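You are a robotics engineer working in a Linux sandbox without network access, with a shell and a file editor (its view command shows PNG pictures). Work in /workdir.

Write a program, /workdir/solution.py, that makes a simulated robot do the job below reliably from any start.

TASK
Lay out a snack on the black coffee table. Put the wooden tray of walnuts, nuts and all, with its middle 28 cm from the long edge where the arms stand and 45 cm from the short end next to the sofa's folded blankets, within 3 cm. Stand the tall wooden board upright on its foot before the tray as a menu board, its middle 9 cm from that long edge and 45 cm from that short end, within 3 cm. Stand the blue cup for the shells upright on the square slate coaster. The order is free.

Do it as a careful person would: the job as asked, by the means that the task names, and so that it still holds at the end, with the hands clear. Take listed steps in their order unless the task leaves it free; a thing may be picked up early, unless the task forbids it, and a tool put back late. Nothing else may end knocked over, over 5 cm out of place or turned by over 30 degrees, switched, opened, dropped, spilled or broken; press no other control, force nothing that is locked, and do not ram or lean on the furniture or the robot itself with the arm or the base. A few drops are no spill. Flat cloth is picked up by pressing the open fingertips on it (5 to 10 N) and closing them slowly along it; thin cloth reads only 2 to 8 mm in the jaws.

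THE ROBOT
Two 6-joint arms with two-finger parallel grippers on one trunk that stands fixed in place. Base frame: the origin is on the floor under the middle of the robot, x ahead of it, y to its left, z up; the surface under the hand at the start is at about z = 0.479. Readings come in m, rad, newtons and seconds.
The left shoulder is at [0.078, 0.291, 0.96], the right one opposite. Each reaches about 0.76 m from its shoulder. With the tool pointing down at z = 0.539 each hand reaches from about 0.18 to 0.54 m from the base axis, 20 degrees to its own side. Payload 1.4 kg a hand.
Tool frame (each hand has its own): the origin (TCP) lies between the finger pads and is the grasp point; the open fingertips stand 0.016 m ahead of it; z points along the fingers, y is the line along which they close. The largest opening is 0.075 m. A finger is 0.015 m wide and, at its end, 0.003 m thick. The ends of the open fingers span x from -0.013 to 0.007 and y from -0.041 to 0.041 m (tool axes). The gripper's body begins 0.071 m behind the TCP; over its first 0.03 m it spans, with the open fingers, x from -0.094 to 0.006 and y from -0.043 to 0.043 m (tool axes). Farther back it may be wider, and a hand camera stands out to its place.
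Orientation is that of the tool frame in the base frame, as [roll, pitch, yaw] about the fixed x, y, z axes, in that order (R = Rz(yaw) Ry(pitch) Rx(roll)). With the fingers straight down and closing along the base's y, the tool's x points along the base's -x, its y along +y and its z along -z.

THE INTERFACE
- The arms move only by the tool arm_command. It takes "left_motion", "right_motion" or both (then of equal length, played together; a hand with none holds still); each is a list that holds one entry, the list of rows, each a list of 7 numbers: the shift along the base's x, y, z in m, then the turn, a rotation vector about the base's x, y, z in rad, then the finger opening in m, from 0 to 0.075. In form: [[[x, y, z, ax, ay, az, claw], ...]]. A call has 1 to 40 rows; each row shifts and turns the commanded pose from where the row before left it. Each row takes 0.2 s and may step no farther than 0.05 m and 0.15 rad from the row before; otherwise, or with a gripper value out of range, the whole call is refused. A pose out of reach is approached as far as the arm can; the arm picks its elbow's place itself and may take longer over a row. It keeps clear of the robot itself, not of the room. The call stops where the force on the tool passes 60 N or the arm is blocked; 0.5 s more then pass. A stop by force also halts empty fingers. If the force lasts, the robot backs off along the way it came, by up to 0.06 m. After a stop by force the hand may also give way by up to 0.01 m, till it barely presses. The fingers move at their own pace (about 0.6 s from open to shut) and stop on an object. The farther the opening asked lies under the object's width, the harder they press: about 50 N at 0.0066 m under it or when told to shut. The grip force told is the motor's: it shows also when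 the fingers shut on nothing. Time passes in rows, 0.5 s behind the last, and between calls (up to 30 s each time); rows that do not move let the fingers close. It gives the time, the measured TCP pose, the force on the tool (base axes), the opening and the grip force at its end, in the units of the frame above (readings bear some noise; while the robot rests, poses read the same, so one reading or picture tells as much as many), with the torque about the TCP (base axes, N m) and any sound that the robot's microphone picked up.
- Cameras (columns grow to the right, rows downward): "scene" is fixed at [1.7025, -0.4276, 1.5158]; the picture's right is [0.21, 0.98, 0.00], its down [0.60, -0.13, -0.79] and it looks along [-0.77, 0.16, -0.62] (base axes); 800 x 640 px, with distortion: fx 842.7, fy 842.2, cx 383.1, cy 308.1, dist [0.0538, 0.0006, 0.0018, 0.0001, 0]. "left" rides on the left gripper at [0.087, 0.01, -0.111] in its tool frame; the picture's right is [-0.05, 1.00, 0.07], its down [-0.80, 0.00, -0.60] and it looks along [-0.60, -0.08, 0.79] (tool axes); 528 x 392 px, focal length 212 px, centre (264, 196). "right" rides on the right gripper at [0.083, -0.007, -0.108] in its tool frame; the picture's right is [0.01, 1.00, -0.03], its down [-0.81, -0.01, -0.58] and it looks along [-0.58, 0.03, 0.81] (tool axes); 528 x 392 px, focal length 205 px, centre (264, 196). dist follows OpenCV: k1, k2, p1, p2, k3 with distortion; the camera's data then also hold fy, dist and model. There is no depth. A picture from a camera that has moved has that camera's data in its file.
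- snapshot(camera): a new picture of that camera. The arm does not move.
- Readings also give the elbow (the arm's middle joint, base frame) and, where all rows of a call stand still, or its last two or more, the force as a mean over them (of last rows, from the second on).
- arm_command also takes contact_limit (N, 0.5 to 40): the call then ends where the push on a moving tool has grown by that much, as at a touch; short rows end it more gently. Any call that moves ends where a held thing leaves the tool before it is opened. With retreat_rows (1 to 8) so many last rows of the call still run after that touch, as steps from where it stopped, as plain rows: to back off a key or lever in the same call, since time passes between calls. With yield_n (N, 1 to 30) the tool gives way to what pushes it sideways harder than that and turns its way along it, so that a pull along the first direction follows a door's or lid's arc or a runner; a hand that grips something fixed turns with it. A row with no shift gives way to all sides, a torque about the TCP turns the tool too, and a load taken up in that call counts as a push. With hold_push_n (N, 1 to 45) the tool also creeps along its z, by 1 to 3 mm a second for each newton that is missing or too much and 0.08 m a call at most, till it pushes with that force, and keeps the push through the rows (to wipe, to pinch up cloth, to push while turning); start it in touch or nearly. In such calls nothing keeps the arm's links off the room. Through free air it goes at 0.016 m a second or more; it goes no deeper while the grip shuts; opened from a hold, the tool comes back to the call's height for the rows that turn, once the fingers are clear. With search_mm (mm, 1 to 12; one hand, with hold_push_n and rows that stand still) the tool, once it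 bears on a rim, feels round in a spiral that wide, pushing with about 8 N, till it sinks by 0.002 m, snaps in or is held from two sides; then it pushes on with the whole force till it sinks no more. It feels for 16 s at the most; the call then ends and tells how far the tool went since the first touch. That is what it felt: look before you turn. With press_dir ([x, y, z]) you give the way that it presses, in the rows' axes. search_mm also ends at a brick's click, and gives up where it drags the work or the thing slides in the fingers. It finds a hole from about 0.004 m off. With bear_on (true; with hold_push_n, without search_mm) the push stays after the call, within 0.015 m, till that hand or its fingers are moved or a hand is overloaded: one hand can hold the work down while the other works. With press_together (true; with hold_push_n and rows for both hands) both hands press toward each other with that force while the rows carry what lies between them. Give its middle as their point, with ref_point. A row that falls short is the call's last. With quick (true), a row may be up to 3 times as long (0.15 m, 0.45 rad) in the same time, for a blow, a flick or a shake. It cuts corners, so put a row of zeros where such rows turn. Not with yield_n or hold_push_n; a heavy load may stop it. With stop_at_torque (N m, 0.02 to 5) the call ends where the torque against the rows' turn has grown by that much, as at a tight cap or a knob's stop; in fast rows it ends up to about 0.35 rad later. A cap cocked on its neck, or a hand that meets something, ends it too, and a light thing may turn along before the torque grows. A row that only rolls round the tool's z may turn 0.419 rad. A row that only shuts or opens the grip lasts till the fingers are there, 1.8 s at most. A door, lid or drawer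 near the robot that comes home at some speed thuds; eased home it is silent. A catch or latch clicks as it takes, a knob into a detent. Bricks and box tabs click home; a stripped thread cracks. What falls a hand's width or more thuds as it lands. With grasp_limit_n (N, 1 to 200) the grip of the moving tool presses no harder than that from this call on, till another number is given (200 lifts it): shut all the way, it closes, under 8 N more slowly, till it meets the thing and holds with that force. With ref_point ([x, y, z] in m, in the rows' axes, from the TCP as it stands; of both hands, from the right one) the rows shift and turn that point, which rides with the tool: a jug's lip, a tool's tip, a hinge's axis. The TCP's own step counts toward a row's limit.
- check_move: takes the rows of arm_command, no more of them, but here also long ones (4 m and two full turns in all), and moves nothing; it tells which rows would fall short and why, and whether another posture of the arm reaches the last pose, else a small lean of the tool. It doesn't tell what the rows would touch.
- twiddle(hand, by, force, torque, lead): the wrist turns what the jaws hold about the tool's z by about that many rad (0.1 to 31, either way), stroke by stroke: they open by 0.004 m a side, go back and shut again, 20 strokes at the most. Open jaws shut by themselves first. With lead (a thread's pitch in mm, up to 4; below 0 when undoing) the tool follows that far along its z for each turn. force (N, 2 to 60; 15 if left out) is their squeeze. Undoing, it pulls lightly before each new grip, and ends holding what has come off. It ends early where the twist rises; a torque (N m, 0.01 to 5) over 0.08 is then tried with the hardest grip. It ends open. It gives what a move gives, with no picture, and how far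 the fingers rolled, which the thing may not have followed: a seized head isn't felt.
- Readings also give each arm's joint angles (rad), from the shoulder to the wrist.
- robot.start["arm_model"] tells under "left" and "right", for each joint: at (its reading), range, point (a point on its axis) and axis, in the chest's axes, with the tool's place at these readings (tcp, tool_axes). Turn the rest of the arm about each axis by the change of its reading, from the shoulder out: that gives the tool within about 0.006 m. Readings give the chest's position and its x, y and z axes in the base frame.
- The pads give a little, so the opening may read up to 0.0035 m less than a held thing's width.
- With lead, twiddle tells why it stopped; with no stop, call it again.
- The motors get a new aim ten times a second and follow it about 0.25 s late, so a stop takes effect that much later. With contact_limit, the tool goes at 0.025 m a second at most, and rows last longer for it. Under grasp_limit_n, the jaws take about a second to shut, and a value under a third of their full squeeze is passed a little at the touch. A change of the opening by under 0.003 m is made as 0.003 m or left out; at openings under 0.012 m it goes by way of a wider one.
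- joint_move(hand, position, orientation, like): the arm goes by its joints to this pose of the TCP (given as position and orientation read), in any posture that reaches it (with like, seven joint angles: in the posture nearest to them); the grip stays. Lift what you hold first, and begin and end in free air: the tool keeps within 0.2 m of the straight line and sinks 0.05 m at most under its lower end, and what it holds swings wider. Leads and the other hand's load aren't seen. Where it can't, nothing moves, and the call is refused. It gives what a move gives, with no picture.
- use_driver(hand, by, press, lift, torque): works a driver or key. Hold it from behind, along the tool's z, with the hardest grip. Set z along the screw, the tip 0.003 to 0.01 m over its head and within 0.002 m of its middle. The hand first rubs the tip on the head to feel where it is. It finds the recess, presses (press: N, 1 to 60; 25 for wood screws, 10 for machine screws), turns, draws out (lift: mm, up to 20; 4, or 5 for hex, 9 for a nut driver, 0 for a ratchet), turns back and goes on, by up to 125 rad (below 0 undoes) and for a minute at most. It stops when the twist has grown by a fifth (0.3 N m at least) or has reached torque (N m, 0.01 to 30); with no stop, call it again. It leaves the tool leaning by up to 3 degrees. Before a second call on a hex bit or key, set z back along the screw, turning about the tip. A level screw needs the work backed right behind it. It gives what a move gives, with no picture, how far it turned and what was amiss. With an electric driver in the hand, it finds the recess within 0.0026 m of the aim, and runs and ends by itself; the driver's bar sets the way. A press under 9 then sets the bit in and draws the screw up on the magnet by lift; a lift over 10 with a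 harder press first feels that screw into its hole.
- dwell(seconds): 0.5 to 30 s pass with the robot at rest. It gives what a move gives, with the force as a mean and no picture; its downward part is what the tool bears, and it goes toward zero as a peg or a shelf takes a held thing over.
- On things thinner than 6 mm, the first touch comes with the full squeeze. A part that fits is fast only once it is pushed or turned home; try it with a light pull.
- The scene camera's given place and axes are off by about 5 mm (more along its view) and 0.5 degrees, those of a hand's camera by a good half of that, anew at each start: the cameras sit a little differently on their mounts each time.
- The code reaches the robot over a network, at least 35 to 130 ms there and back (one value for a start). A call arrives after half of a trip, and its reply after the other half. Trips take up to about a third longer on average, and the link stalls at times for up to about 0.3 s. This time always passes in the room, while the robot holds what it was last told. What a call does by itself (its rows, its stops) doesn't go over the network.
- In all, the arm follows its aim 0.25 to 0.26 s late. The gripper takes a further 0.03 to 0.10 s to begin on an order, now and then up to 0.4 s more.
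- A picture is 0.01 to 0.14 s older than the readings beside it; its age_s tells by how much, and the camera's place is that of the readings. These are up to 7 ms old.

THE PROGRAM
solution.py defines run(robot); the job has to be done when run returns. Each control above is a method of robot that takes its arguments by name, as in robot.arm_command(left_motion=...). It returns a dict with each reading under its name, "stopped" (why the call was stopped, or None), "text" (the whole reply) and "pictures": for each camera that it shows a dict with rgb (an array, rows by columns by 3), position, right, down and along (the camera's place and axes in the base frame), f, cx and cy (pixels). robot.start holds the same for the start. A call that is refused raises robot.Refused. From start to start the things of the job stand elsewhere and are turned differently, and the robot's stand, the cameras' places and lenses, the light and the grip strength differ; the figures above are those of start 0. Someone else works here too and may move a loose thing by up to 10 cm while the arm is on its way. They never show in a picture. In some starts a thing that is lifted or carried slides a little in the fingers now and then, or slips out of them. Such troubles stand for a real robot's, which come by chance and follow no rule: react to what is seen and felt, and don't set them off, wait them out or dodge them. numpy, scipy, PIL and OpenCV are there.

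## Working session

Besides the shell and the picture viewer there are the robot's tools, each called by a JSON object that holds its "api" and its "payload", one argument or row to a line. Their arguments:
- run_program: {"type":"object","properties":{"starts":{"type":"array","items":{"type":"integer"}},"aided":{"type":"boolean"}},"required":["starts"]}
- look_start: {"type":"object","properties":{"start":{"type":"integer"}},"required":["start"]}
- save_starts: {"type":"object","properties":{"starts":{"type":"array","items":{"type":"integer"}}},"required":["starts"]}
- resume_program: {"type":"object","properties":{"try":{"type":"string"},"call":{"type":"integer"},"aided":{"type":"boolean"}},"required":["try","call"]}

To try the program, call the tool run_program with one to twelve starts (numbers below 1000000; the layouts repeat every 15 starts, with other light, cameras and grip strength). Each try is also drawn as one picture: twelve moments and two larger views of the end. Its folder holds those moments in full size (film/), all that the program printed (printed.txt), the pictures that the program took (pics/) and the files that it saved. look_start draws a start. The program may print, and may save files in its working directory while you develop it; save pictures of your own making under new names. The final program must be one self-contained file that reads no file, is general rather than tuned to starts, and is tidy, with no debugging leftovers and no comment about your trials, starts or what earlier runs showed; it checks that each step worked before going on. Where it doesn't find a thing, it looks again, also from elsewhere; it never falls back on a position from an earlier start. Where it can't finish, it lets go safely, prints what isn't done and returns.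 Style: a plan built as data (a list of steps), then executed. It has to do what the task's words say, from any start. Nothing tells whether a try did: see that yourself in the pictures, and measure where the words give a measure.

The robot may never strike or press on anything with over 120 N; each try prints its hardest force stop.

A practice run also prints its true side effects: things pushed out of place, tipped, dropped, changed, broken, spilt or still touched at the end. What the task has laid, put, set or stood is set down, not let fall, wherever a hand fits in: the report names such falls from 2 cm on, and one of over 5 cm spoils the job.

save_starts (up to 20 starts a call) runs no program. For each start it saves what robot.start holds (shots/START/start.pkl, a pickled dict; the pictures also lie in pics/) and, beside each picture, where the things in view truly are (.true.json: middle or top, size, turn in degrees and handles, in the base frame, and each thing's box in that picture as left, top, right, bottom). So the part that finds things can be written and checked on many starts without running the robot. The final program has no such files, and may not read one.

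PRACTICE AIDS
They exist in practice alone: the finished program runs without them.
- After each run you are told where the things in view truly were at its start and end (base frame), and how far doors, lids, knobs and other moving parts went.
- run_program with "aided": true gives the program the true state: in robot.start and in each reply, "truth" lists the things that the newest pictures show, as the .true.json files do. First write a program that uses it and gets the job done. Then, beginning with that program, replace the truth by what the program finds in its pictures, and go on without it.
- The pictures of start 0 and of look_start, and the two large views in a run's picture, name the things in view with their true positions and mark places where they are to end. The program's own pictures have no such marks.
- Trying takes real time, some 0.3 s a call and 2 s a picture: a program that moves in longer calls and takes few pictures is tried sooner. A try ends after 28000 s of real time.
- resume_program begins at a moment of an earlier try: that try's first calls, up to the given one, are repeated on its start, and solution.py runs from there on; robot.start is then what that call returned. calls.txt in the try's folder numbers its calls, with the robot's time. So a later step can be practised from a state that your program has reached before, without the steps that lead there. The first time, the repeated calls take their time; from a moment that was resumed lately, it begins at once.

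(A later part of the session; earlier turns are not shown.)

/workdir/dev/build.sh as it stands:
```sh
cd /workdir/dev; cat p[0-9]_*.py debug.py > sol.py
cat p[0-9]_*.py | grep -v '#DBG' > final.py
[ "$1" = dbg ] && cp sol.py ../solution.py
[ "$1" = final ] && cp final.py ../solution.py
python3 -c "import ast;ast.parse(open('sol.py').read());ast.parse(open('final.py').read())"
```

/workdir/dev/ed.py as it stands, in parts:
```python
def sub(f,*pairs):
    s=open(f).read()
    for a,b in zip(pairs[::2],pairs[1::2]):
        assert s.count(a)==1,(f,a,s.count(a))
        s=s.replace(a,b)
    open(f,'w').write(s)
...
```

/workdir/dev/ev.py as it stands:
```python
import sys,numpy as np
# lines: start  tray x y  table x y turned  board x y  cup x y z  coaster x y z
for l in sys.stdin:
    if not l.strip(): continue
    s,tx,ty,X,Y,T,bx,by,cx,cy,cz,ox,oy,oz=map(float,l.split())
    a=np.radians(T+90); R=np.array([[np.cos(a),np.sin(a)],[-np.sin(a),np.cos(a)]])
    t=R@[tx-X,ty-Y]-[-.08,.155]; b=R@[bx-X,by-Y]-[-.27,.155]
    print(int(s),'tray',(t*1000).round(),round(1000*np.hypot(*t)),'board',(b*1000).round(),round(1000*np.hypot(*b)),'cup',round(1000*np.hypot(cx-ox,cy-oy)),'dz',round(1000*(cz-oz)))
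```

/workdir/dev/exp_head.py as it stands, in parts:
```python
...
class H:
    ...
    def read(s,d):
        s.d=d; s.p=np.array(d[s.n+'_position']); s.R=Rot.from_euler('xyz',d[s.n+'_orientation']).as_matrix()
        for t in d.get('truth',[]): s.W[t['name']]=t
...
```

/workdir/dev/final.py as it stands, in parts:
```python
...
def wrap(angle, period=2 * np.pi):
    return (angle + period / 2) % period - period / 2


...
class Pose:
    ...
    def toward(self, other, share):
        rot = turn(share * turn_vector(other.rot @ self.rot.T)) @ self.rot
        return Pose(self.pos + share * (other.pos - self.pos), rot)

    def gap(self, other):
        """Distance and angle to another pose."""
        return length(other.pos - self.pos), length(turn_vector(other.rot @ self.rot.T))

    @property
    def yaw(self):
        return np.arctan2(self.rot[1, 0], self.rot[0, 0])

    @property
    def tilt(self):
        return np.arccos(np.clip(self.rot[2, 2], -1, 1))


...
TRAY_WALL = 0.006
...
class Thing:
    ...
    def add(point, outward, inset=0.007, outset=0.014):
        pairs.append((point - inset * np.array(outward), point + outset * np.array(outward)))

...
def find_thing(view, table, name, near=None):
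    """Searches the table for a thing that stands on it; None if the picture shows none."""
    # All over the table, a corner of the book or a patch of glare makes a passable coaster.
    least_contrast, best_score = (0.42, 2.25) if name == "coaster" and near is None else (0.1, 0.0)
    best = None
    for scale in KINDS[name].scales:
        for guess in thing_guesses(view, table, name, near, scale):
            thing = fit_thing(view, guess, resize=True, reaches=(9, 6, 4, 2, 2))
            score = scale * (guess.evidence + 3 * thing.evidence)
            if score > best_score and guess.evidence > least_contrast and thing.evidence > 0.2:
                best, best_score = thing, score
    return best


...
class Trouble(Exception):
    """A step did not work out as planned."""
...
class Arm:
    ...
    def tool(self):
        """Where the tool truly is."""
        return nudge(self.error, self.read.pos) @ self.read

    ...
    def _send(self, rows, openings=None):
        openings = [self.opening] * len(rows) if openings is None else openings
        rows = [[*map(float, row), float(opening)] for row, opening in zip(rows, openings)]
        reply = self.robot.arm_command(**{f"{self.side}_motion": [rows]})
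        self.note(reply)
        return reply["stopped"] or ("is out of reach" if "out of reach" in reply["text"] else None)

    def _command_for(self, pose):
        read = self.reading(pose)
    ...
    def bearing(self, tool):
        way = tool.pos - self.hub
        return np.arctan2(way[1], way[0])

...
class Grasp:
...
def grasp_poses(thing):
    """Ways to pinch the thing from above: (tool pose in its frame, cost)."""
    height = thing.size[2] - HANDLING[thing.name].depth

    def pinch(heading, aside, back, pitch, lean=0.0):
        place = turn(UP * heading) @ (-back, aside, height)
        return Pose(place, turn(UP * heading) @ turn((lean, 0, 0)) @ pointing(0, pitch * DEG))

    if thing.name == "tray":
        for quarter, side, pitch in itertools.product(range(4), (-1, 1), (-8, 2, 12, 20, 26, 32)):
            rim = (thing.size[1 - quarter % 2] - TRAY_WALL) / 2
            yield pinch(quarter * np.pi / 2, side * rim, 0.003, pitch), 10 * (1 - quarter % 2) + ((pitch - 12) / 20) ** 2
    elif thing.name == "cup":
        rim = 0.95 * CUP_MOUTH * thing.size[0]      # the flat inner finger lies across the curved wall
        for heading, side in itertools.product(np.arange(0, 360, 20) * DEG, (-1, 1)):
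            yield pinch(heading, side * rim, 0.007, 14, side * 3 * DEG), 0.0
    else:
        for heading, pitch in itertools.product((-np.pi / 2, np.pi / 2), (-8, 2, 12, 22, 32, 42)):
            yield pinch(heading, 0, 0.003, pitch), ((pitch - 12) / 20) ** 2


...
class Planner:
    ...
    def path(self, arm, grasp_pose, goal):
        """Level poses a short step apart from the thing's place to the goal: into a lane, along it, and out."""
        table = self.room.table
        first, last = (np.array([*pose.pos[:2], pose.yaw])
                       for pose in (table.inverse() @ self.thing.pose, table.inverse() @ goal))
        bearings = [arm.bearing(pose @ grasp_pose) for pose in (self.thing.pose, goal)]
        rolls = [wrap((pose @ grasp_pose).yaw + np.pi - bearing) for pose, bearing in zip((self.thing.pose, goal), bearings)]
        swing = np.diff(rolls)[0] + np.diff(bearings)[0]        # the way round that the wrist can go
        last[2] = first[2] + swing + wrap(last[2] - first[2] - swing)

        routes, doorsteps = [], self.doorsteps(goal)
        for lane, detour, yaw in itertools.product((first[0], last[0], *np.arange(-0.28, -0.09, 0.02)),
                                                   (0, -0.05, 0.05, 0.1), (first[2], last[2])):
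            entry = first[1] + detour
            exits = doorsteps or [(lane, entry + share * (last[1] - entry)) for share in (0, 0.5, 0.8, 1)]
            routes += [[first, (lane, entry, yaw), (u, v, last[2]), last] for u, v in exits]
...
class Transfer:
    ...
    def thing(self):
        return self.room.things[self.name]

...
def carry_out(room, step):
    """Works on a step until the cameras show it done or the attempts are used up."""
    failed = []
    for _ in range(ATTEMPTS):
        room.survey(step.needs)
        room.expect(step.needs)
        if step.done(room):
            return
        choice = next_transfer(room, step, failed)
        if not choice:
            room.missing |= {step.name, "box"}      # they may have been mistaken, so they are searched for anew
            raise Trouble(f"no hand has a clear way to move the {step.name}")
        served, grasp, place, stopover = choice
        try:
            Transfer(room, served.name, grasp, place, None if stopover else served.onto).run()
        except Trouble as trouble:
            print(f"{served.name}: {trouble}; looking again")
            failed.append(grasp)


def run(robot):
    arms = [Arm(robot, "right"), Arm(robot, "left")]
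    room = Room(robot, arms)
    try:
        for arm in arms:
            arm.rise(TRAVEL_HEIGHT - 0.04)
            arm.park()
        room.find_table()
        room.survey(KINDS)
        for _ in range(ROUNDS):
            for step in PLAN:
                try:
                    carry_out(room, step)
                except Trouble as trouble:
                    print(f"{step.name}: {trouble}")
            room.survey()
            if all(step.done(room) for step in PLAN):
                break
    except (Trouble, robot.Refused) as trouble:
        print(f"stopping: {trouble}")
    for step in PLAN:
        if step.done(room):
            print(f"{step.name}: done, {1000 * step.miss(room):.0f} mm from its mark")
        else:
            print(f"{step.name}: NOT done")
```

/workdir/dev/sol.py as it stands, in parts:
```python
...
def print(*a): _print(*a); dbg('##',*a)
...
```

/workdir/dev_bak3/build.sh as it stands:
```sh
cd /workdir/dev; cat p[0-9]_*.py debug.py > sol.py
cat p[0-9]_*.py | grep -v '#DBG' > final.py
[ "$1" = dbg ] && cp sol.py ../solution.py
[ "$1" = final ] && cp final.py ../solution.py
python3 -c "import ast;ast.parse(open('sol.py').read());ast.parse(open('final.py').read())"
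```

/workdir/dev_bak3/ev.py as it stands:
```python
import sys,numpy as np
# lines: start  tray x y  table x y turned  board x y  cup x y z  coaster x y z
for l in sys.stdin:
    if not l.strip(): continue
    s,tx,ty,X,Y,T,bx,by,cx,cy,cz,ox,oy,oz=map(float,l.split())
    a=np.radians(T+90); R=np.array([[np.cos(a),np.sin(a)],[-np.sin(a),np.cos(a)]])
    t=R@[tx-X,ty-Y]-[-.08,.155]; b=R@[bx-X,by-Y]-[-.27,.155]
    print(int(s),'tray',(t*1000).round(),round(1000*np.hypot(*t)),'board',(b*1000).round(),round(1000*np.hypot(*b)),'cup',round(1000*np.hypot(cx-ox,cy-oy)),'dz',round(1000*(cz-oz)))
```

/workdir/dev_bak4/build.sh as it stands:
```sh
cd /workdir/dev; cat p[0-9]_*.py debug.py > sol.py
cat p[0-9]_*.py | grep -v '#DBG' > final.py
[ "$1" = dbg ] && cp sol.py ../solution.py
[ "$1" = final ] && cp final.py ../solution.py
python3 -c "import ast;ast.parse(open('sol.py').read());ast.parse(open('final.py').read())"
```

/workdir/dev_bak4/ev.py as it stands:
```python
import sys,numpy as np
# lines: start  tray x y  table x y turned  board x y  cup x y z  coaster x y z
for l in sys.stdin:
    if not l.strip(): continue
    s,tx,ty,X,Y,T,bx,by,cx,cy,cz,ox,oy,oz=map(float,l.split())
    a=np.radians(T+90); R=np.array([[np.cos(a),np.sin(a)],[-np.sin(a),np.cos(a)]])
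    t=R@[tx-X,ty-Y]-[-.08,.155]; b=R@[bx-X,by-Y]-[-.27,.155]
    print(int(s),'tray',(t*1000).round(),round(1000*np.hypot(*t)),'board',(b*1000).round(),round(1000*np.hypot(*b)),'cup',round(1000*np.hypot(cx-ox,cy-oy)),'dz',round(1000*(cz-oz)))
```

```bash
cd /workdir/dev && while pgrep -f "python3 t_full" >/dev/null; do sleep 5; [ $((i+=1)) -gt 100 ] && break; done; sed 's/array//g' /tmp/full.txt | awk '$1>140' | cut -c1-150; sh build.sh dbg; awk 'length>120{print FILENAME": "FNR": "length}' final.py; grep -n "dbg\|DBG" final.py; python3 - <<'E'
import ast,re,collections
s=open('final.py').read(); t=ast.parse(s)
names=set()
for n in ast.walk(t):
    if isinstance(n,(ast.FunctionDef,ast.ClassDef)): names.add(n.name)
    elif isinstance(n,ast.Name) and isinstance(n.ctx,ast.Store): names.add(n.id)
    elif isinstance(n,ast.Attribute) and isinstance(n.ctx,ast.Store): names.add(n.attr)
    elif isinstance(n,ast.arg): names.add(n.arg)
    elif isinstance(n,ast.alias): names.add(n.asname or n.name)
c=collections.Counter(re.findall(r'\w+',s))
print([n for n in names if c[n]<2], len(s.splitlines()))
for f in ast.walk(t):
    if isinstance(f,ast.FunctionDef):
        st={n.id for n in ast.walk(f) if isinstance(n,ast.Name) and isinstance(n.ctx,ast.Store)}|{a.arg for a in f.args.args}
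        ld={n.id for n in ast.walk(f) if isinstance(n,ast.Name) and isinstance(n.ctx,ast.Load)}
        if st-ld-{'_','self'}: print(f.name,st-ld-{'_','self'})
E
```

```text
144 5 [2. 2. 7. 1.] [(([-6., -6., -4.]), 4.26, 0.72, 0.29), (([  2.,  17., -22.]), 3.7, 0.82, 0.31)] []
149 5 [1. 2. 5. 1.] [(([-5.,  0., -4.]), 4.09, 0.56, 0.52), (([ -2.,   6., -15.]), 3.69, 0.55, 0.53)] []
150 5 [1. 1. 4. 1.] [(([ -3., -16.,  -8.]), 4.16, 0.62, 0.22), (([ -7., -13.,   7.]), 3.77, 0.61, 0.0)] []
151 5 [4. 4. 1. 4.] [(([-3., -5., -4.]), 3.34, 1.0, 0.63), (([-6., -7., 10.]), 3.14, 1.03, 0.64)] []
154 5 [4. 5. 5. 4.] [(([ -4., -11.,  -2.]), 4.76, 0.56, 0.61), (([10., 14., -7.]), 4.17, 0.53, 0.64)] []
156 5 [ 4.  7. 10.  7.] [(([ 1.,  1., -1.]), 3.96, 0.76, 0.56), (([-0., -4., 11.]), 3.73, 0.76, 0.57)] []
158 5 [2. 1. 2. 1.] [(([ 3., 11., -3.]), 4.29, 0.6, 0.69), (([-1., 17., 30.]), 3.74, 0.59, 0.62)] []
159 5 [3. 5. 3. 2.] [(([ 2., -8., -3.]), 3.57, 0.86, 0.25), (([  5., -28.,  24.]), 3.11, 0.84, 0.24), (([ 4., -6., 34.]), 3.02, 0.87, 0.0)] []
164 5 [1. 1. 4. 0.] [(([-5.,  1., -7.]), 4.45, 0.91, 0.61), (([  2.,  12., -20.]), 4.14, 0.88, 0.6)] []
163 5 [3. 4. 6. 5.] [(([-12.,   4.,   8.]), 3.64, 0.63, 0.0), (([-11.,  31.,  11.]), 3.21, 0.67, 0.23), (([-10.,  44.,  18.]), 3.1, 0.7, 0.23), (([ -2
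167 4 [7. 5. 2.] [(([ 0.,  4., -3.]), 4.28, 0.63, 0.67), (([ 5., 84., -4.]), 3.66, 0.0, 0.56)] []
final.py: 1119: 121
final.py: 1225: 125
['tilt', '__matmul__', '__call__'] 1577
```

```bash
cd /workdir/dev && cat > /tmp/e.py <<'E'
from ed import *
sub('p1_base.py','''
    @property
    def tilt(self):
        return np.arccos(np.clip(self.rot[2, 2], -1, 1))
''','')
open('debug.py','a').write("Pose.tilt=property(lambda self:np.arccos(np.clip(self.rot[2, 2], -1, 1)))\n")
sub('p6_plan.py','''            yield pinch(quarter * np.pi / 2, side * rim, 0.003, pitch), 10 * (1 - quarter % 2) + ((pitch - 12) / 20) ** 2
''','''            yield pinch(quarter * np.pi / 2, side * rim, 0.003, pitch), 10 * at_end + ((pitch - 12) / 20) ** 2
''','''            rim = (thing.size[1 - quarter % 2] - TRAY_WALL) / 2
''','''            at_end = 1 - quarter % 2        # where its weight has the longer lever
            rim = (thing.size[at_end] - TRAY_WALL) / 2
''','''        bearings = [arm.bearing(pose @ grasp_pose) for pose in (self.thing.pose, goal)]
        rolls = [wrap((pose @ grasp_pose).yaw + np.pi - bearing) for pose, bearing in zip((self.thing.pose, goal), bearings)]
''','''        tools = [pose @ grasp_pose for pose in (self.thing.pose, goal)]
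        bearings = [arm.bearing(tool) for tool in tools]
        rolls = [wrap(tool.yaw + np.pi - bearing) for tool, bearing in zip(tools, bearings)]
''')
sub('p3_things.py','''    # All over the table, a corner of the book or a patch of glare makes a passable coaster.
''','''    # Glare or a corner of the book resembles the coaster, so a search of the whole table asks more of it.
''')
sub('p4_arm.py','''        reply = self.robot.arm_command(**{f"{self.side}_motion": [rows]})
''','''        try:
            reply = self.robot.arm_command(**{f"{self.side}_motion": [rows]})
        except self.robot.Refused as refusal:
            raise Trouble(f"the {self.side} arm refuses to move: {refusal}") from refusal
''')
sub('p7_do.py','except (Trouble, robot.Refused) as trouble:','except Trouble as trouble:')
E
PYTHONPATH=. python3 /tmp/e.py && sh build.sh final && awk 'length>120{print FILENAME": "FNR": "length}' final.py; python3 - <<'E'
import re
s=open('/workdir/solution.py').read()
print([s[:m.start()].count('\n') for m in re.finditer(r'\n{4,}',s)], [(s[:m.start()].count('\n')) for m in re.finditer(r'[^\n]\n{1,2}# -----',s)], repr(s[-60:]))
E
grep -n "#" ../solution.py | grep -v "# -----" | cut -c1-150; sed 's/array//g' /tmp/full.txt | awk '$1>167' | cut -c1-130
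```

```text
[] [1071] ')\n        else:\n            print(f"{step.name}: NOT done")\n'
19:TABLE_HALF = np.array([0.355, 0.6])     # half the top, across and along
20:TABLE_SEAMS = (-0.1775, 0.0, 0.1775)    # joints between its planks
21:LEG_CORNER = (0.277, 0.521)             # the inner corner of a leg's top, which shows among the planks
22:LEG_OVERHANG = 0.005                    # the legs' tops stand out beyond the planks
102:        self.free = np.ones(self.rgb.shape[:2], np.float32)     # 0 where the robot hides the room
110:        self.sheen = 14 * (green - 0.35 * red - 0.65 * blue) + 0.35 * self.tone.mean(2)     # slate has more than planks
186:    look: str       # a colour, "table", "seam" (a thin line), "hollow" (darker within) or "crease" (any step)
399:    size: tuple         # usual extent along the thing's x, y, z
400:    stretch: tuple      # how far its size may differ: as a whole, then along x, y, z
401:    period: float       # the turn after which it looks the same; 0 for a round thing
402:    scales: tuple = (1,)    # the sizes at which it is searched for
413:# Shapes, as shares of the thing's size.
414:CUP_PROFILE = ((0.31, 0.0), (0.42, 0.15), (0.495, 0.34), (0.47, 1.0))       # (radius, height)
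415:CUP_MOUTH = 0.41                                                            # inner radius of the rim
416:BOARD_PROFILE = ((0.415, 0.0), (0.5, 0.555), (0.28, 1.0))                   # (half width, height)
418:BOARD_FOOT = (0.365, 0.03)                                                  # half length and height
422:STRAY = 0.18        # how far from where it was last seen a thing is searched for
435:SOLIDS = {      # convex parts of each thing at unit size
444:RIMS = {        # the look and the corners of an edge that shows on a thing's top, within its outline
516:        return rim if self.name == "coaster" else edges + rim       # its low sides are as dark as the table
611:    # Glare or a corner of the book resembles the coaster, so a search of the whole table asks more of it.
650:FINGERTIP = 0.016                       # ahead of the grasp point
652:LONGEST_ROW = (0.048, 0.145)            # shift and turn
653:JOINTS = [0, 1, 3, 4, 5, 6]             # the third of the seven readings is not a joint
654:STIFFNESS = (80.0, 80.0, 25.0, 25.0)    # N m per rad: shoulder, elbow, wrist pitch, wrist yaw
655:TRAVEL_HEIGHT = TABLE_Z_ROUGHLY + 0.48  # above everything on the table
691:        self.error = np.zeros(6)        # shift and turn from the read pose of the tool to the true one
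692:        self.load, self.load_at = 0.0, np.zeros(3)      # weight carried, and where in the tool frame
911:        if distance > 0.016 or angle > 3 * DEG:     # a stop has shifted the robot's own commanded pose
933:        self.missing = set(KINDS)       # not seen yet, or not where they were last seen
1055:            spread = [shift, shift, 0 if held else shift, angle, angle, angle]  # a load hides the clues to height
1078:    opening: float          # of the fingers on the way in and out
1079:    widths: tuple           # the openings that a sound hold may read
1080:    weight: float           # roughly, in N
1081:    depth: float            # of the grasp point under the thing's top
1082:    wobble: float = 0.0     # by how much it may come to lean in the fingers between two looks
1083:    tip: float = 0.0        # by how much it may be tipped where an upright hand would not reach
1091:HOVER = 0.09            # from where the hand takes its first look
1092:CARRY_HEIGHT = 0.017    # so low that a thing that slips out comes to no harm
1093:CARRY_STEP = 0.024      # so short that a thing that slides down cannot shove the coaster far
1100:    pose: Pose          # of the tool, in the thing's frame
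1117:            at_end = 1 - quarter % 2        # where its weight has the longer lever
1121:        rim = 0.95 * CUP_MOUTH * thing.size[0]      # the flat inner finger lies across the curved wall
1151:            if thing.name == "box":     # small things lie on its lid and stick out
1227:        swing = np.diff(rolls)[0] + np.diff(bearings)[0]        # the way round that the wrist can go
1358:        # The fingers centre the wall between them; along it the hold is where they closed.
1399:        # The scene camera tells best where it is over the table.
1470:    from_edge: float = 0.0      # the long edge where the arms stand
1471:    from_end: float = 0.0       # the short end next to the blankets
1472:    turns: tuple = ((0, 0.0),)  # (degrees against the table, cost)
1474:    leeway: float = 0.01        # by how much the aim may give way to reach and to neighbours
1512:OUT_OF_THE_WAY = [      # for a thing that blocks the step of another
1544:            room.missing |= {step.name, "box"}      # they may have been mistaken, so they are searched for anew
174 5 [2. 1. 2. 0.] [(([  1.,   7., -13.]), 4.06, 1.01, 0.33), (([  1.,   4., -31.]), 3.54, 1.02, 0.37)] []
176 5 [2. 1. 6. 2.] [(([-13.,  -4.,  -5.]), 4.04, 0.85, 0.27), (([ -7.,  13., -17.]), 3.74, 0.85, 0.27)] []
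```

```bash
cd /workdir/dev && echo >> p5_room.py && sh build.sh final && rm -rf ../dev_bak5 && cp -r ../dev ../dev_bak5 && md5sum ../solution.py
```

```text
2fe25d150b35eb7e27125ce28aa909ab  ../solution.py
```

{"api": "run_program", "payload": {
  "starts": [200,201,202,203,204,205,206,207,208,209]
}}

```text
start 200: the program ran to its end; ended at 234 s after 169 calls; force stops 0; side effects: none; picture: runs/027_start200/film.png
truly, at the start (base frame, m): nut tray middle [0.551, -0.132, 0.491], turned -84.0 degrees; coffee table top top [0.59, -0.032, 0.476], turned -84.0 degrees; bread board on its foot middle [0.33, 0.43, 0.647], turned 6.0 degrees; stoneware cup middle [0.339, -0.306, 0.518], turned -91.0 degrees; slate coaster middle [0.376, -0.18, 0.479], turned -103.0 degrees; walnut middle [0.515, -0.203, 0.498], turned 36.0 degrees; walnut middle [0.509, -0.159, 0.498], turned -4.0 degrees; walnut middle [0.558, -0.197, 0.498], turned -164.0 degrees; walnut middle [0.554, -0.154, 0.498], turned 156.0 degrees; walnut middle [0.504, -0.115, 0.498], turned -44.0 degrees; walnut middle [0.601, -0.193, 0.498], turned -4.0 degrees; key fob middle [0.687, -0.155, 0.56], turned -84.0 degrees; walnut middle [0.548, -0.11, 0.498], turned 116.0 degrees; walnut middle [0.597, -0.149, 0.498], turned -44.0 degrees; walnut middle [0.5, -0.071, 0.499], turned -84.0 degrees; walnut middle [0.592, -0.106, 0.498], turned -84.0 degrees
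truly, at the end (base frame, m): nut tray middle [0.492, 0.116, 0.491], turned -84.0 degrees; coffee table top top [0.59, -0.032, 0.476], turned -84.0 degrees; bread board on its foot middle [0.308, 0.09, 0.646], turned -84.0 degrees; stoneware cup middle [0.375, -0.18, 0.524], turned -101.0 degrees; slate coaster middle [0.376, -0.18, 0.479], turned -103.0 degrees
truly, parts that move: keepsake box hasp turns from 0 (shut) to 100 (open) degrees: -0 at the start, -0 to -0 on the way, -0 at the end
tray: done, 6 mm from its mark
cup: done, 1 mm from its mark
board: done, 10 mm from its mark

start 201: the program ran to its end; ended at 230 s after 170 calls; force stops 0; side effects: none; picture: runs/027_start201/film.png
truly, at the start (base frame, m): nut tray middle [0.534, -0.221, 0.501], turned -89.0 degrees; coffee table top top [0.583, -0.125, 0.486], turned -89.0 degrees; bread board on its foot middle [0.392, 0.365, 0.658], turned 1.0 degrees; stoneware cup middle [0.285, -0.358, 0.529], turned -87.0 degrees; slate coaster middle [0.334, -0.202, 0.489], turned 60.0 degrees; picture book middle [0.387, -0.576, 0.491], turned -92.0 degrees; walnut middle [0.49, -0.155, 0.508], turned -89.0 degrees; watch middle [0.633, -0.155, 0.579], turned -94.0 degrees; walnut middle [0.534, -0.155, 0.508], turned 71.0 degrees; keepsake box hasp middle [0.621, -0.146, 0.549], turned to -0.0 degrees (shut 0.0, open 100.0); walnut middle [0.49, -0.199, 0.507], turned -49.0 degrees; walnut middle [0.578, -0.154, 0.508], turned -129.0 degrees; small jar lamp middle [0.715, 0.294, 0.615], turned -78.0 degrees
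truly, at the end (base frame, m): nut tray middle [0.504, 0.03, 0.501], turned -89.0 degrees; coffee table top top [0.583, -0.125, 0.486], turned -89.0 degrees; bread board on its foot middle [0.316, 0.02, 0.658], turned -90.0 degrees; stoneware cup middle [0.332, -0.204, 0.535], turned -79.0 degrees; slate coaster middle [0.334, -0.202, 0.489], turned 60.0 degrees
truly, parts that move: keepsake box hasp turns from 0 (shut) to 100 (open) degrees: -0 at the start, -0 to -0 on the way, -0 at the end
tray: done, 5 mm from its mark
cup: done, 1 mm from its mark
board: done, 6 mm from its mark

start 202: the program ran to its end; ended at 255 s after 172 calls; force stops 0; side effects: none; picture: runs/027_start202/film.png
truly, at the start (base frame, m): nut tray middle [0.519, -0.189, 0.499], turned -92.0 degrees; coffee table top top [0.571, -0.095, 0.484], turned -92.0 degrees; bread board on its foot middle [0.508, 0.241, 0.674], turned -2.0 degrees; stoneware cup middle [0.369, -0.32, 0.529], turned 29.0 degrees; slate coaster middle [0.31, -0.158, 0.487], turned -5.0 degrees; walnut middle [0.477, -0.121, 0.506], turned -92.0 degrees; watch middle [0.631, -0.093, 0.572], turned -92.0 degrees; keepsake box hasp middle [0.62, -0.084, 0.543], turned to -0.0 degrees (shut 0.0, open 100.0); walnut middle [0.521, -0.122, 0.506], turned 68.0 degrees; walnut middle [0.474, -0.209, 0.506], turned -12.0 degrees; walnut middle [0.473, -0.254, 0.506], turned 28.0 degrees; walnut middle [0.475, -0.165, 0.505], turned -52.0 degrees; walnut middle [0.565, -0.124, 0.506], turned -132.0 degrees; walnut middle [0.516, -0.254, 0.506], turned -172.0 degrees; walnut middle [0.519, -0.211, 0.506], turned 148.0 degrees; walnut middle [0.519, -0.167, 0.506], turned 108.0 degrees
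truly, at the end (base frame, m): nut tray middle [0.498, 0.066, 0.499], turned -92.0 degrees; coffee table top top [0.571, -0.095, 0.484], turned -92.0 degrees; bread board on its foot middle [0.307, 0.063, 0.674], turned -92.0 degrees; stoneware cup middle [0.309, -0.157, 0.534], turned 28.0 degrees; slate coaster middle [0.31, -0.158, 0.487], turned -5.0 degrees
truly, parts that move: keepsake box hasp turns from 0 (shut) to 100 (open) degrees: -0 at the start, -0 to -0 on the way, -0 at the end
tray: done, 6 mm from its mark
cup: done, 2 mm from its mark
board: done, 4 mm from its mark

start 203: the program ran to its end; ended at 288 s after 219 calls; force stops 0; side effects: none; picture: runs/027_start203/film.png
truly, at the start (base frame, m): nut tray middle [0.611, -0.116, 0.498], turned -84.0 degrees; coffee table top top [0.65, -0.016, 0.483], turned -84.0 degrees; bread board on its foot middle [0.392, 0.409, 0.66], turned 6.0 degrees; stoneware cup middle [0.479, -0.25, 0.526], turned 72.0 degrees; slate coaster middle [0.427, -0.089, 0.486], turned 42.0 degrees; small jar lamp middle [0.751, 0.404, 0.618], turned -43.0 degrees; antler middle [0.705, 0.388, 0.558], turned -73.0 degrees; pebble middle [0.701, 0.379, 0.524], turned -153.0 degrees; picture book middle [0.502, -0.468, 0.488], turned -78.0 degrees; pebble middle [0.729, 0.353, 0.526], turned -113.0 degrees; pebble middle [0.697, 0.417, 0.525], turned 167.0 degrees; watch middle [0.704, -0.007, 0.574], turned -84.0 degrees; glass vase middle [0.751, 0.404, 0.568], turned -73.0 degrees; keepsake box hasp middle [0.691, 0.0, 0.544], turned to -0.0 degrees (shut 0.0, open 100.0); flat topped stone middle [0.751, 0.404, 0.537], turned -73.0 degrees; walnut middle [0.56, -0.055, 0.505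], turned -84.0 degrees
truly, at the end (base frame, m): nut tray middle [0.554, 0.127, 0.498], turned -83.0 degrees; coffee table top top [0.65, -0.016, 0.483], turned -84.0 degrees; bread board on its foot middle [0.365, 0.108, 0.66], turned -84.0 degrees; stoneware cup middle [0.426, -0.089, 0.532], turned 77.0 degrees; slate coaster middle [0.427, -0.089, 0.486], turned 42.0 degrees
truly, parts that move: keepsake box hasp turns from 0 (shut) to 100 (open) degrees: -0 at the start, -0 to -0 on the way, -0 at the end
tray: done, 2 mm from its mark
cup: done, 4 mm from its mark
board: done, 8 mm from its mark

start 204: the program ran to its end; ended at 364 s after 245 calls; force stops 0; side effects: none; picture: runs/027_start204/film.png
truly, at the start (base frame, m): nut tray middle [0.548, -0.217, 0.5], turned -87.0 degrees; coffee table top top [0.592, -0.12, 0.485], turned -87.0 degrees; bread board on its foot middle [0.343, 0.267, 0.662], turned 3.0 degrees; stoneware cup middle [0.333, -0.366, 0.528], turned -80.0 degrees; slate coaster middle [0.373, -0.164, 0.488], turned 10.0 degrees; walnut middle [0.505, -0.242, 0.507], turned -7.0 degrees; walnut middle [0.508, -0.286, 0.507], turned 33.0 degrees; walnut middle [0.502, -0.198, 0.507], turned -47.0 degrees; walnut middle [0.5, -0.154, 0.507], turned -87.0 degrees; walnut middle [0.551, -0.283, 0.507], turned -167.0 degrees; walnut middle [0.55, -0.239, 0.507], turned 153.0 degrees; walnut middle [0.546, -0.195, 0.507], turned 113.0 degrees; walnut middle [0.544, -0.151, 0.507], turned 73.0 degrees; key fob middle [0.686, -0.287, 0.571], turned -92.0 degrees; walnut middle [0.593, -0.237, 0.507], turned -47.0 degrees; walnut middle [0.595, -0.281, 0.507], turned -7.0 degrees
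truly, at the end (base frame, m): nut tray middle [0.503, 0.041, 0.5], turned -86.0 degrees; coffee table top top [0.592, -0.12, 0.485], turned -87.0 degrees; bread board on its foot middle [0.317, 0.016, 0.662], turned -86.0 degrees; stoneware cup middle [0.372, -0.16, 0.534], turned -97.0 degrees; slate coaster middle [0.374, -0.163, 0.488], turned 10.0 degrees
truly, parts that move: keepsake box hasp turns from 0 (shut) to 100 (open) degrees: -0 at the start, -0 to -0 on the way, -0 at the end
tray: the tray has slid in the fingers; looking again
cup: the cup is not under the hand; looking again
cup: the cup has slid in the fingers; looking again
tray: done, 13 mm from its mark
cup: done, 3 mm from its mark
board: done, 2 mm from its mark

start 205: the program ran to its end; ended at 255 s after 172 calls; force stops 0; side effects: none; picture: runs/027_start205/film.png
truly, at the start (base frame, m): nut tray middle [0.552, -0.138, 0.485], turned -88.0 degrees; coffee table top top [0.598, -0.041, 0.47], turned -88.0 degrees; bread board on its foot middle [0.351, 0.417, 0.656], turned 2.0 degrees; stoneware cup middle [0.316, -0.246, 0.514], turned 24.0 degrees; slate coaster middle [0.334, -0.095, 0.473], turned -141.0 degrees; walnut middle [0.507, -0.117, 0.492], turned -48.0 degrees; walnut middle [0.506, -0.073, 0.492], turned -88.0 degrees; walnut middle [0.509, -0.162, 0.492], turned -8.0 degrees; walnut middle [0.511, -0.206, 0.492], turned 32.0 degrees; walnut middle [0.551, -0.116, 0.492], turned 112.0 degrees; walnut middle [0.55, -0.071, 0.492], turned 72.0 degrees; watch middle [0.649, -0.036, 0.565], turned -88.0 degrees; walnut middle [0.554, -0.16, 0.492], turned 152.0 degrees; walnut middle [0.555, -0.203, 0.492], turned -168.0 degrees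; key fob middle [0.677, -0.188, 0.564], turned -88.0 degrees; keepsake box hasp middle [0.635, -0.027, 0.534], turned to -0.0 degrees (shut 0.0, open 100.0)
truly, at the end (base frame, m): nut tray middle [0.507, 0.104, 0.485], turned -89.0 degrees; coffee table top top [0.598, -0.041, 0.47], turned -88.0 degrees; bread board on its foot middle [0.324, 0.103, 0.656], turned -88.0 degrees; stoneware cup middle [0.337, -0.091, 0.52], turned 12.0 degrees; slate coaster middle [0.335, -0.094, 0.473], turned -141.0 degrees
truly, parts that move: keepsake box hasp turns from 0 (shut) to 100 (open) degrees: -0 at the start, -0 to -0 on the way, -0 at the end
tray: done, 9 mm from its mark
cup: done, 3 mm from its mark
board: done, 10 mm from its mark

start 206: the program ran to its end; ended at 239 s after 168 calls; force stops 0; side effects: none; picture: runs/027_start206/film.png
truly, at the start (base frame, m): nut tray middle [0.553, -0.133, 0.497], turned -88.0 degrees; coffee table top top [0.599, -0.036, 0.482], turned -88.0 degrees; bread board on its foot middle [0.417, 0.353, 0.655], turned 2.0 degrees; stoneware cup middle [0.324, -0.273, 0.526], turned 172.0 degrees; slate coaster middle [0.39, -0.144, 0.485], turned -7.0 degrees; walnut middle [0.512, -0.201, 0.503], turned 32.0 degrees; walnut middle [0.51, -0.157, 0.503], turned -8.0 degrees; walnut middle [0.508, -0.113, 0.503], turned -48.0 degrees; walnut middle [0.555, -0.199, 0.503], turned -168.0 degrees; walnut middle [0.555, -0.155, 0.503], turned 152.0 degrees; walnut middle [0.507, -0.068, 0.504], turned -88.0 degrees; walnut middle [0.552, -0.111, 0.503], turned 112.0 degrees; walnut middle [0.55, -0.067, 0.504], turned 72.0 degrees; walnut middle [0.599, -0.198, 0.503], turned -8.0 degrees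; walnut middle [0.598, -0.154, 0.504], turned -48.0 degrees; walnut middle [0.596, -0.11, 0.503], turned -88.0 degrees
truly, at the end (base frame, m): nut tray middle [0.511, 0.12, 0.497], turned -89.0 degrees; coffee table top top [0.599, -0.036, 0.482], turned -88.0 degrees; bread board on its foot middle [0.328, 0.108, 0.655], turned -88.0 degrees; stoneware cup middle [0.396, -0.141, 0.532], turned 174.0 degrees; slate coaster middle [0.39, -0.144, 0.485], turned -7.0 degrees
truly, parts that move: keepsake box hasp turns from 0 (shut) to 100 (open) degrees: -0 at the start, -0 to -0 on the way, -0 at the end
tray: done, 8 mm from its mark
cup: done, 7 mm from its mark
board: done, 8 mm from its mark

start 207: the program ran to its end; ended at 377 s after 261 calls; force stops 0; side effects: none; picture: runs/027_start207/film.png
truly, at the start (base frame, m): nut tray middle [0.61, -0.184, 0.492], turned -95.0 degrees; coffee table top top [0.668, -0.093, 0.477], turned -95.0 degrees; bread board on its foot middle [0.57, 0.362, 0.661], turned -5.0 degrees; stoneware cup middle [0.333, -0.245, 0.52], turned -16.0 degrees; slate coaster middle [0.469, -0.135, 0.48], turned -87.0 degrees; walnut middle [0.568, -0.158, 0.499], turned -55.0 degrees; walnut middle [0.564, -0.202, 0.499], turned -15.0 degrees; walnut middle [0.572, -0.114, 0.499], turned -95.0 degrees; walnut middle [0.561, -0.246, 0.499], turned 25.0 degrees; walnut middle [0.611, -0.162, 0.499], turned 105.0 degrees; walnut middle [0.609, -0.206, 0.499], turned 145.0 degrees; walnut middle [0.616, -0.118, 0.499], turned 65.0 degrees; walnut middle [0.604, -0.249, 0.499], turned -175.0 degrees
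truly, at the end (base frame, m): nut tray middle [0.588, 0.067, 0.492], turned -94.0 degrees; coffee table top top [0.668, -0.093, 0.477], turned -95.0 degrees; bread board on its foot middle [0.41, 0.079, 0.661], turned -94.0 degrees; stoneware cup middle [0.468, -0.135, 0.526], turned -16.0 degrees; slate coaster middle [0.469, -0.135, 0.48], turned -87.0 degrees
truly, parts that move: keepsake box hasp turns from 0 (shut) to 100 (open) degrees: -0 at the start, -0 to -0 on the way, -0 at the end
tray: the tray has slid in the fingers; looking again
tray: done, 14 mm from its mark
cup: done, 2 mm from its mark
board: done, 10 mm from its mark

start 208: the program ran to its end; ended at 302 s after 218 calls; force stops 0; side effects: none; picture: runs/027_start208/film.png
truly, at the start (base frame, m): nut tray middle [0.55, -0.22, 0.501], turned -92.0 degrees; coffee table top top [0.604, -0.127, 0.486], turned -92.0 degrees; bread board on its foot middle [0.367, 0.213, 0.665], turned -2.0 degrees; stoneware cup middle [0.333, -0.344, 0.53], turned -7.0 degrees; slate coaster middle [0.328, -0.182, 0.489], turned -177.0 degrees; walnut middle [0.505, -0.24, 0.507], turned -12.0 degrees; walnut middle [0.507, -0.196, 0.507], turned -52.0 degrees; walnut middle [0.504, -0.284, 0.508], turned 28.0 degrees; walnut middle [0.509, -0.152, 0.508], turned -92.0 degrees; walnut middle [0.551, -0.198, 0.507], turned 108.0 degrees; walnut middle [0.551, -0.242, 0.508], turned 148.0 degrees; walnut middle [0.547, -0.286, 0.507], turned -172.0 degrees; walnut middle [0.553, -0.154, 0.508], turned 68.0 degrees; walnut middle [0.594, -0.244, 0.508], turned -52.0 degrees; walnut middle [0.595, -0.2, 0.507], turned -92.0 degrees; watch middle [0.661, -0.126, 0.569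], turned -74.0 degrees
truly, at the end (base frame, m): nut tray middle [0.523, 0.036, 0.501], turned -93.0 degrees; coffee table top top [0.604, -0.127, 0.486], turned -92.0 degrees; bread board on its foot middle [0.337, 0.048, 0.665], turned -92.0 degrees; stoneware cup middle [0.327, -0.18, 0.536], turned -9.0 degrees; slate coaster middle [0.328, -0.182, 0.489], turned -177.0 degrees
truly, parts that move: keepsake box hasp turns from 0 (shut) to 100 (open) degrees: -0 at the start, -0 to -0 on the way, -0 at the end
cup: the cup is not under the hand; looking again
board: the board has slid in the fingers; looking again
tray: done, 12 mm from its mark
cup: done, 4 mm from its mark
board: done, 12 mm from its mark

start 209: the program ran to its end; ended at 377 s after 274 calls; force stops 0; side effects: none; picture: runs/027_start209/film.png
truly, at the start (base frame, m): nut tray middle [0.602, -0.183, 0.505], turned -92.0 degrees; coffee table top top [0.655, -0.089, 0.49], turned -92.0 degrees; bread board on its foot middle [0.448, 0.382, 0.68], turned -2.0 degrees; stoneware cup middle [0.337, -0.327, 0.532], turned 91.0 degrees; slate coaster middle [0.436, -0.155, 0.493], turned 52.0 degrees; walnut middle [0.556, -0.248, 0.512], turned 28.0 degrees; walnut middle [0.557, -0.204, 0.512], turned -12.0 degrees; walnut middle [0.559, -0.16, 0.511], turned -52.0 degrees; walnut middle [0.56, -0.115, 0.512], turned -92.0 degrees; walnut middle [0.6, -0.249, 0.512], turned -172.0 degrees; walnut middle [0.602, -0.205, 0.512], turned 148.0 degrees; walnut middle [0.602, -0.161, 0.512], turned 108.0 degrees; walnut middle [0.604, -0.117, 0.512], turned 68.0 degrees; walnut middle [0.643, -0.25, 0.512], turned -12.0 degrees; walnut middle [0.645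, -0.206, 0.512], turned -52.0 degrees; walnut middle [0.646, -0.163, 0.512], turned -92.0 degrees
truly, at the end (base frame, m): nut tray middle [0.578, 0.065, 0.505], turned -91.0 degrees; coffee table top top [0.655, -0.089, 0.49], turned -92.0 degrees; bread board on its foot middle [0.387, 0.066, 0.68], turned -92.0 degrees; stoneware cup middle [0.438, -0.155, 0.538], turned 95.0 degrees; slate coaster middle [0.439, -0.155, 0.493], turned 52.0 degrees
truly, parts that move: keepsake box hasp turns from 0 (shut) to 100 (open) degrees: -0 at the start, -0 to -0 on the way, -0 at the end
board: the left arm stopped in row 4 (left hand): the held thing left the tool; the commanded pose is now the measured one; looking again
board: the board has slid in the fingers; looking again
tray: done, 2 mm from its mark
cup: done, 1 mm from its mark
board: done, 8 mm from its mark
```

```bash
cd /workdir/dev && python3 ev.py <<'E'
200 .492 .116 .59 -.032 -84 .308 .09 .375 -.18 .524 .376 -.18 .479
201 .504 .03 .583 -.125 -89 .316 .02 .332 -.204 .535 .334 -.202 .489
202 .498 .066 .571 -.095 -92 .307 .063 .309 -.157 .534 .31 -.158 .487
203 .554 .127 .65 -.016 -84 .365 .108 .426 -.089 .532 .427 -.089 .486
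204 .503 .041 .592 -.12 -87 .317 .016 .372 -.16 .534 .374 -.163 .488
205 .507 .104 .598 -.041 -88 .324 .103 .337 -.091 .52 .335 -.094 .473
206 .511 .12 .599 -.036 -88 .328 .108 .396 -.141 .532 .39 -.144 .485
207 .588 .067 .668 -.093 -95 .41 .079 .468 -.135 .526 .469 -.135 .48
208 .523 .036 .604 -.127 -92 .337 .048 .327 -.18 .536 .328 -.182 .489
209 .578 .065 .655 -.089 -92 .387 .066 .438 -.155 .538 .439 -.155 .493
E
sed 's/array//g' /tmp/full.txt | awk '$1>176' | cut -c1-130; grep -il "thud" ../runs/027*/calls.txt ../runs/027*/printed.txt; ls ../runs/027_start209/film
```

```text
200 tray [-2.  2.] 3 board [ 2. -4.] 5 cup 1 dz 45
201 tray [4. 1.] 4 board [ 6. -5.] 8 cup 3 dz 46
202 tray [1. 3.] 4 board [ 1. -6.] 6 cup 1 dz 47
203 tray [-1. -3.] 3 board [-0. -2.] 2 cup 1 dz 46
204 tray [-0. 10.] 10 board [ 2. -5.] 5 cup 4 dz 46
205 tray [-6. -7.] 9 board [ 1. -2.] 2 cup 4 dz 47
206 tray [-3.  4.] 5 board [ 4. -2.] 4 cup 7 dz 47
207 tray [-14.  -3.] 14 board [-2. -6.] 6 cup 1 dz 46
208 tray [-7.  5.] 8 board [-3. 11.] 11 cup 2 dz 47
209 tray [-2. -4.] 4 board [-3. -9.] 10 cup 1 dz 45
177 5 [2. 2. 7. 1.] [(([ -6.,   4., -11.]), 4.04, 0.75, 0.61), (([-3., 11., 24.]), 3.69, 0.7, 0.0)] []
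178 5 [4. 6. 9. 6.] [(([ 4., 10., -0.]), 4.22, 0.86, 0.17), (([  3., -10.,   8.]), 3.79, 0.83, 0.16)] []
179 5 [1. 1. 5. 1.] [(([-11.,  -3.,   1.]), 4.03, 0.81, 0.33), (([ -4.,  10., -11.]), 3.82, 0.82, 0.36)] []
184 4 [4. 9. 4.] [(([-23.,  15.,   6.]), 3.28, 1.01, 0.77), (([-12.,  80.,   5.]), 3.26, 0.0, 0.61), (([-8., 97.,  6.]), 3.23, 0.0
186 5 [1. 8. 8. 4.] [(([ -2.,  -5., -14.]), 3.82, 0.73, 0.53), (([  1.,   6., -25.]), 3.2, 0.73, 0.53)] []
187 5 [2. 2. 1. 1.] [(([ 4., -1.,  1.]), 4.11, 0.72, 0.85), (([ 4., 10., 18.]), 3.5, 0.66, 0.81)] []
191 5 [2. 1. 5. 1.] [(([-8., -6., -5.]), 4.25, 0.89, 0.52), (([ -2.,  13., -17.]), 3.93, 0.87, 0.51)] []
194 5 [2. 1. 4. 1.] [(([ -7., -10.,  -6.]), 3.76, 0.58, 0.56), (([ -1.,   1., -20.]), 3.5, 0.57, 0.56)] []
197 5 [3. 4. 4. 1.] [(([-2., -3.,  0.]), 3.65, 0.82, 0.43), (([ -4., -21.,  11.]), 3.17, 0.83, 0.42)] []
00_0s.png
01_52s.png
02_77s.png
03_115s.png
04_147s.png
05_191s.png
06_221s.png
07_259s.png
08_300s.png
09_332s.png
10_353s.png
11_377s.png
```

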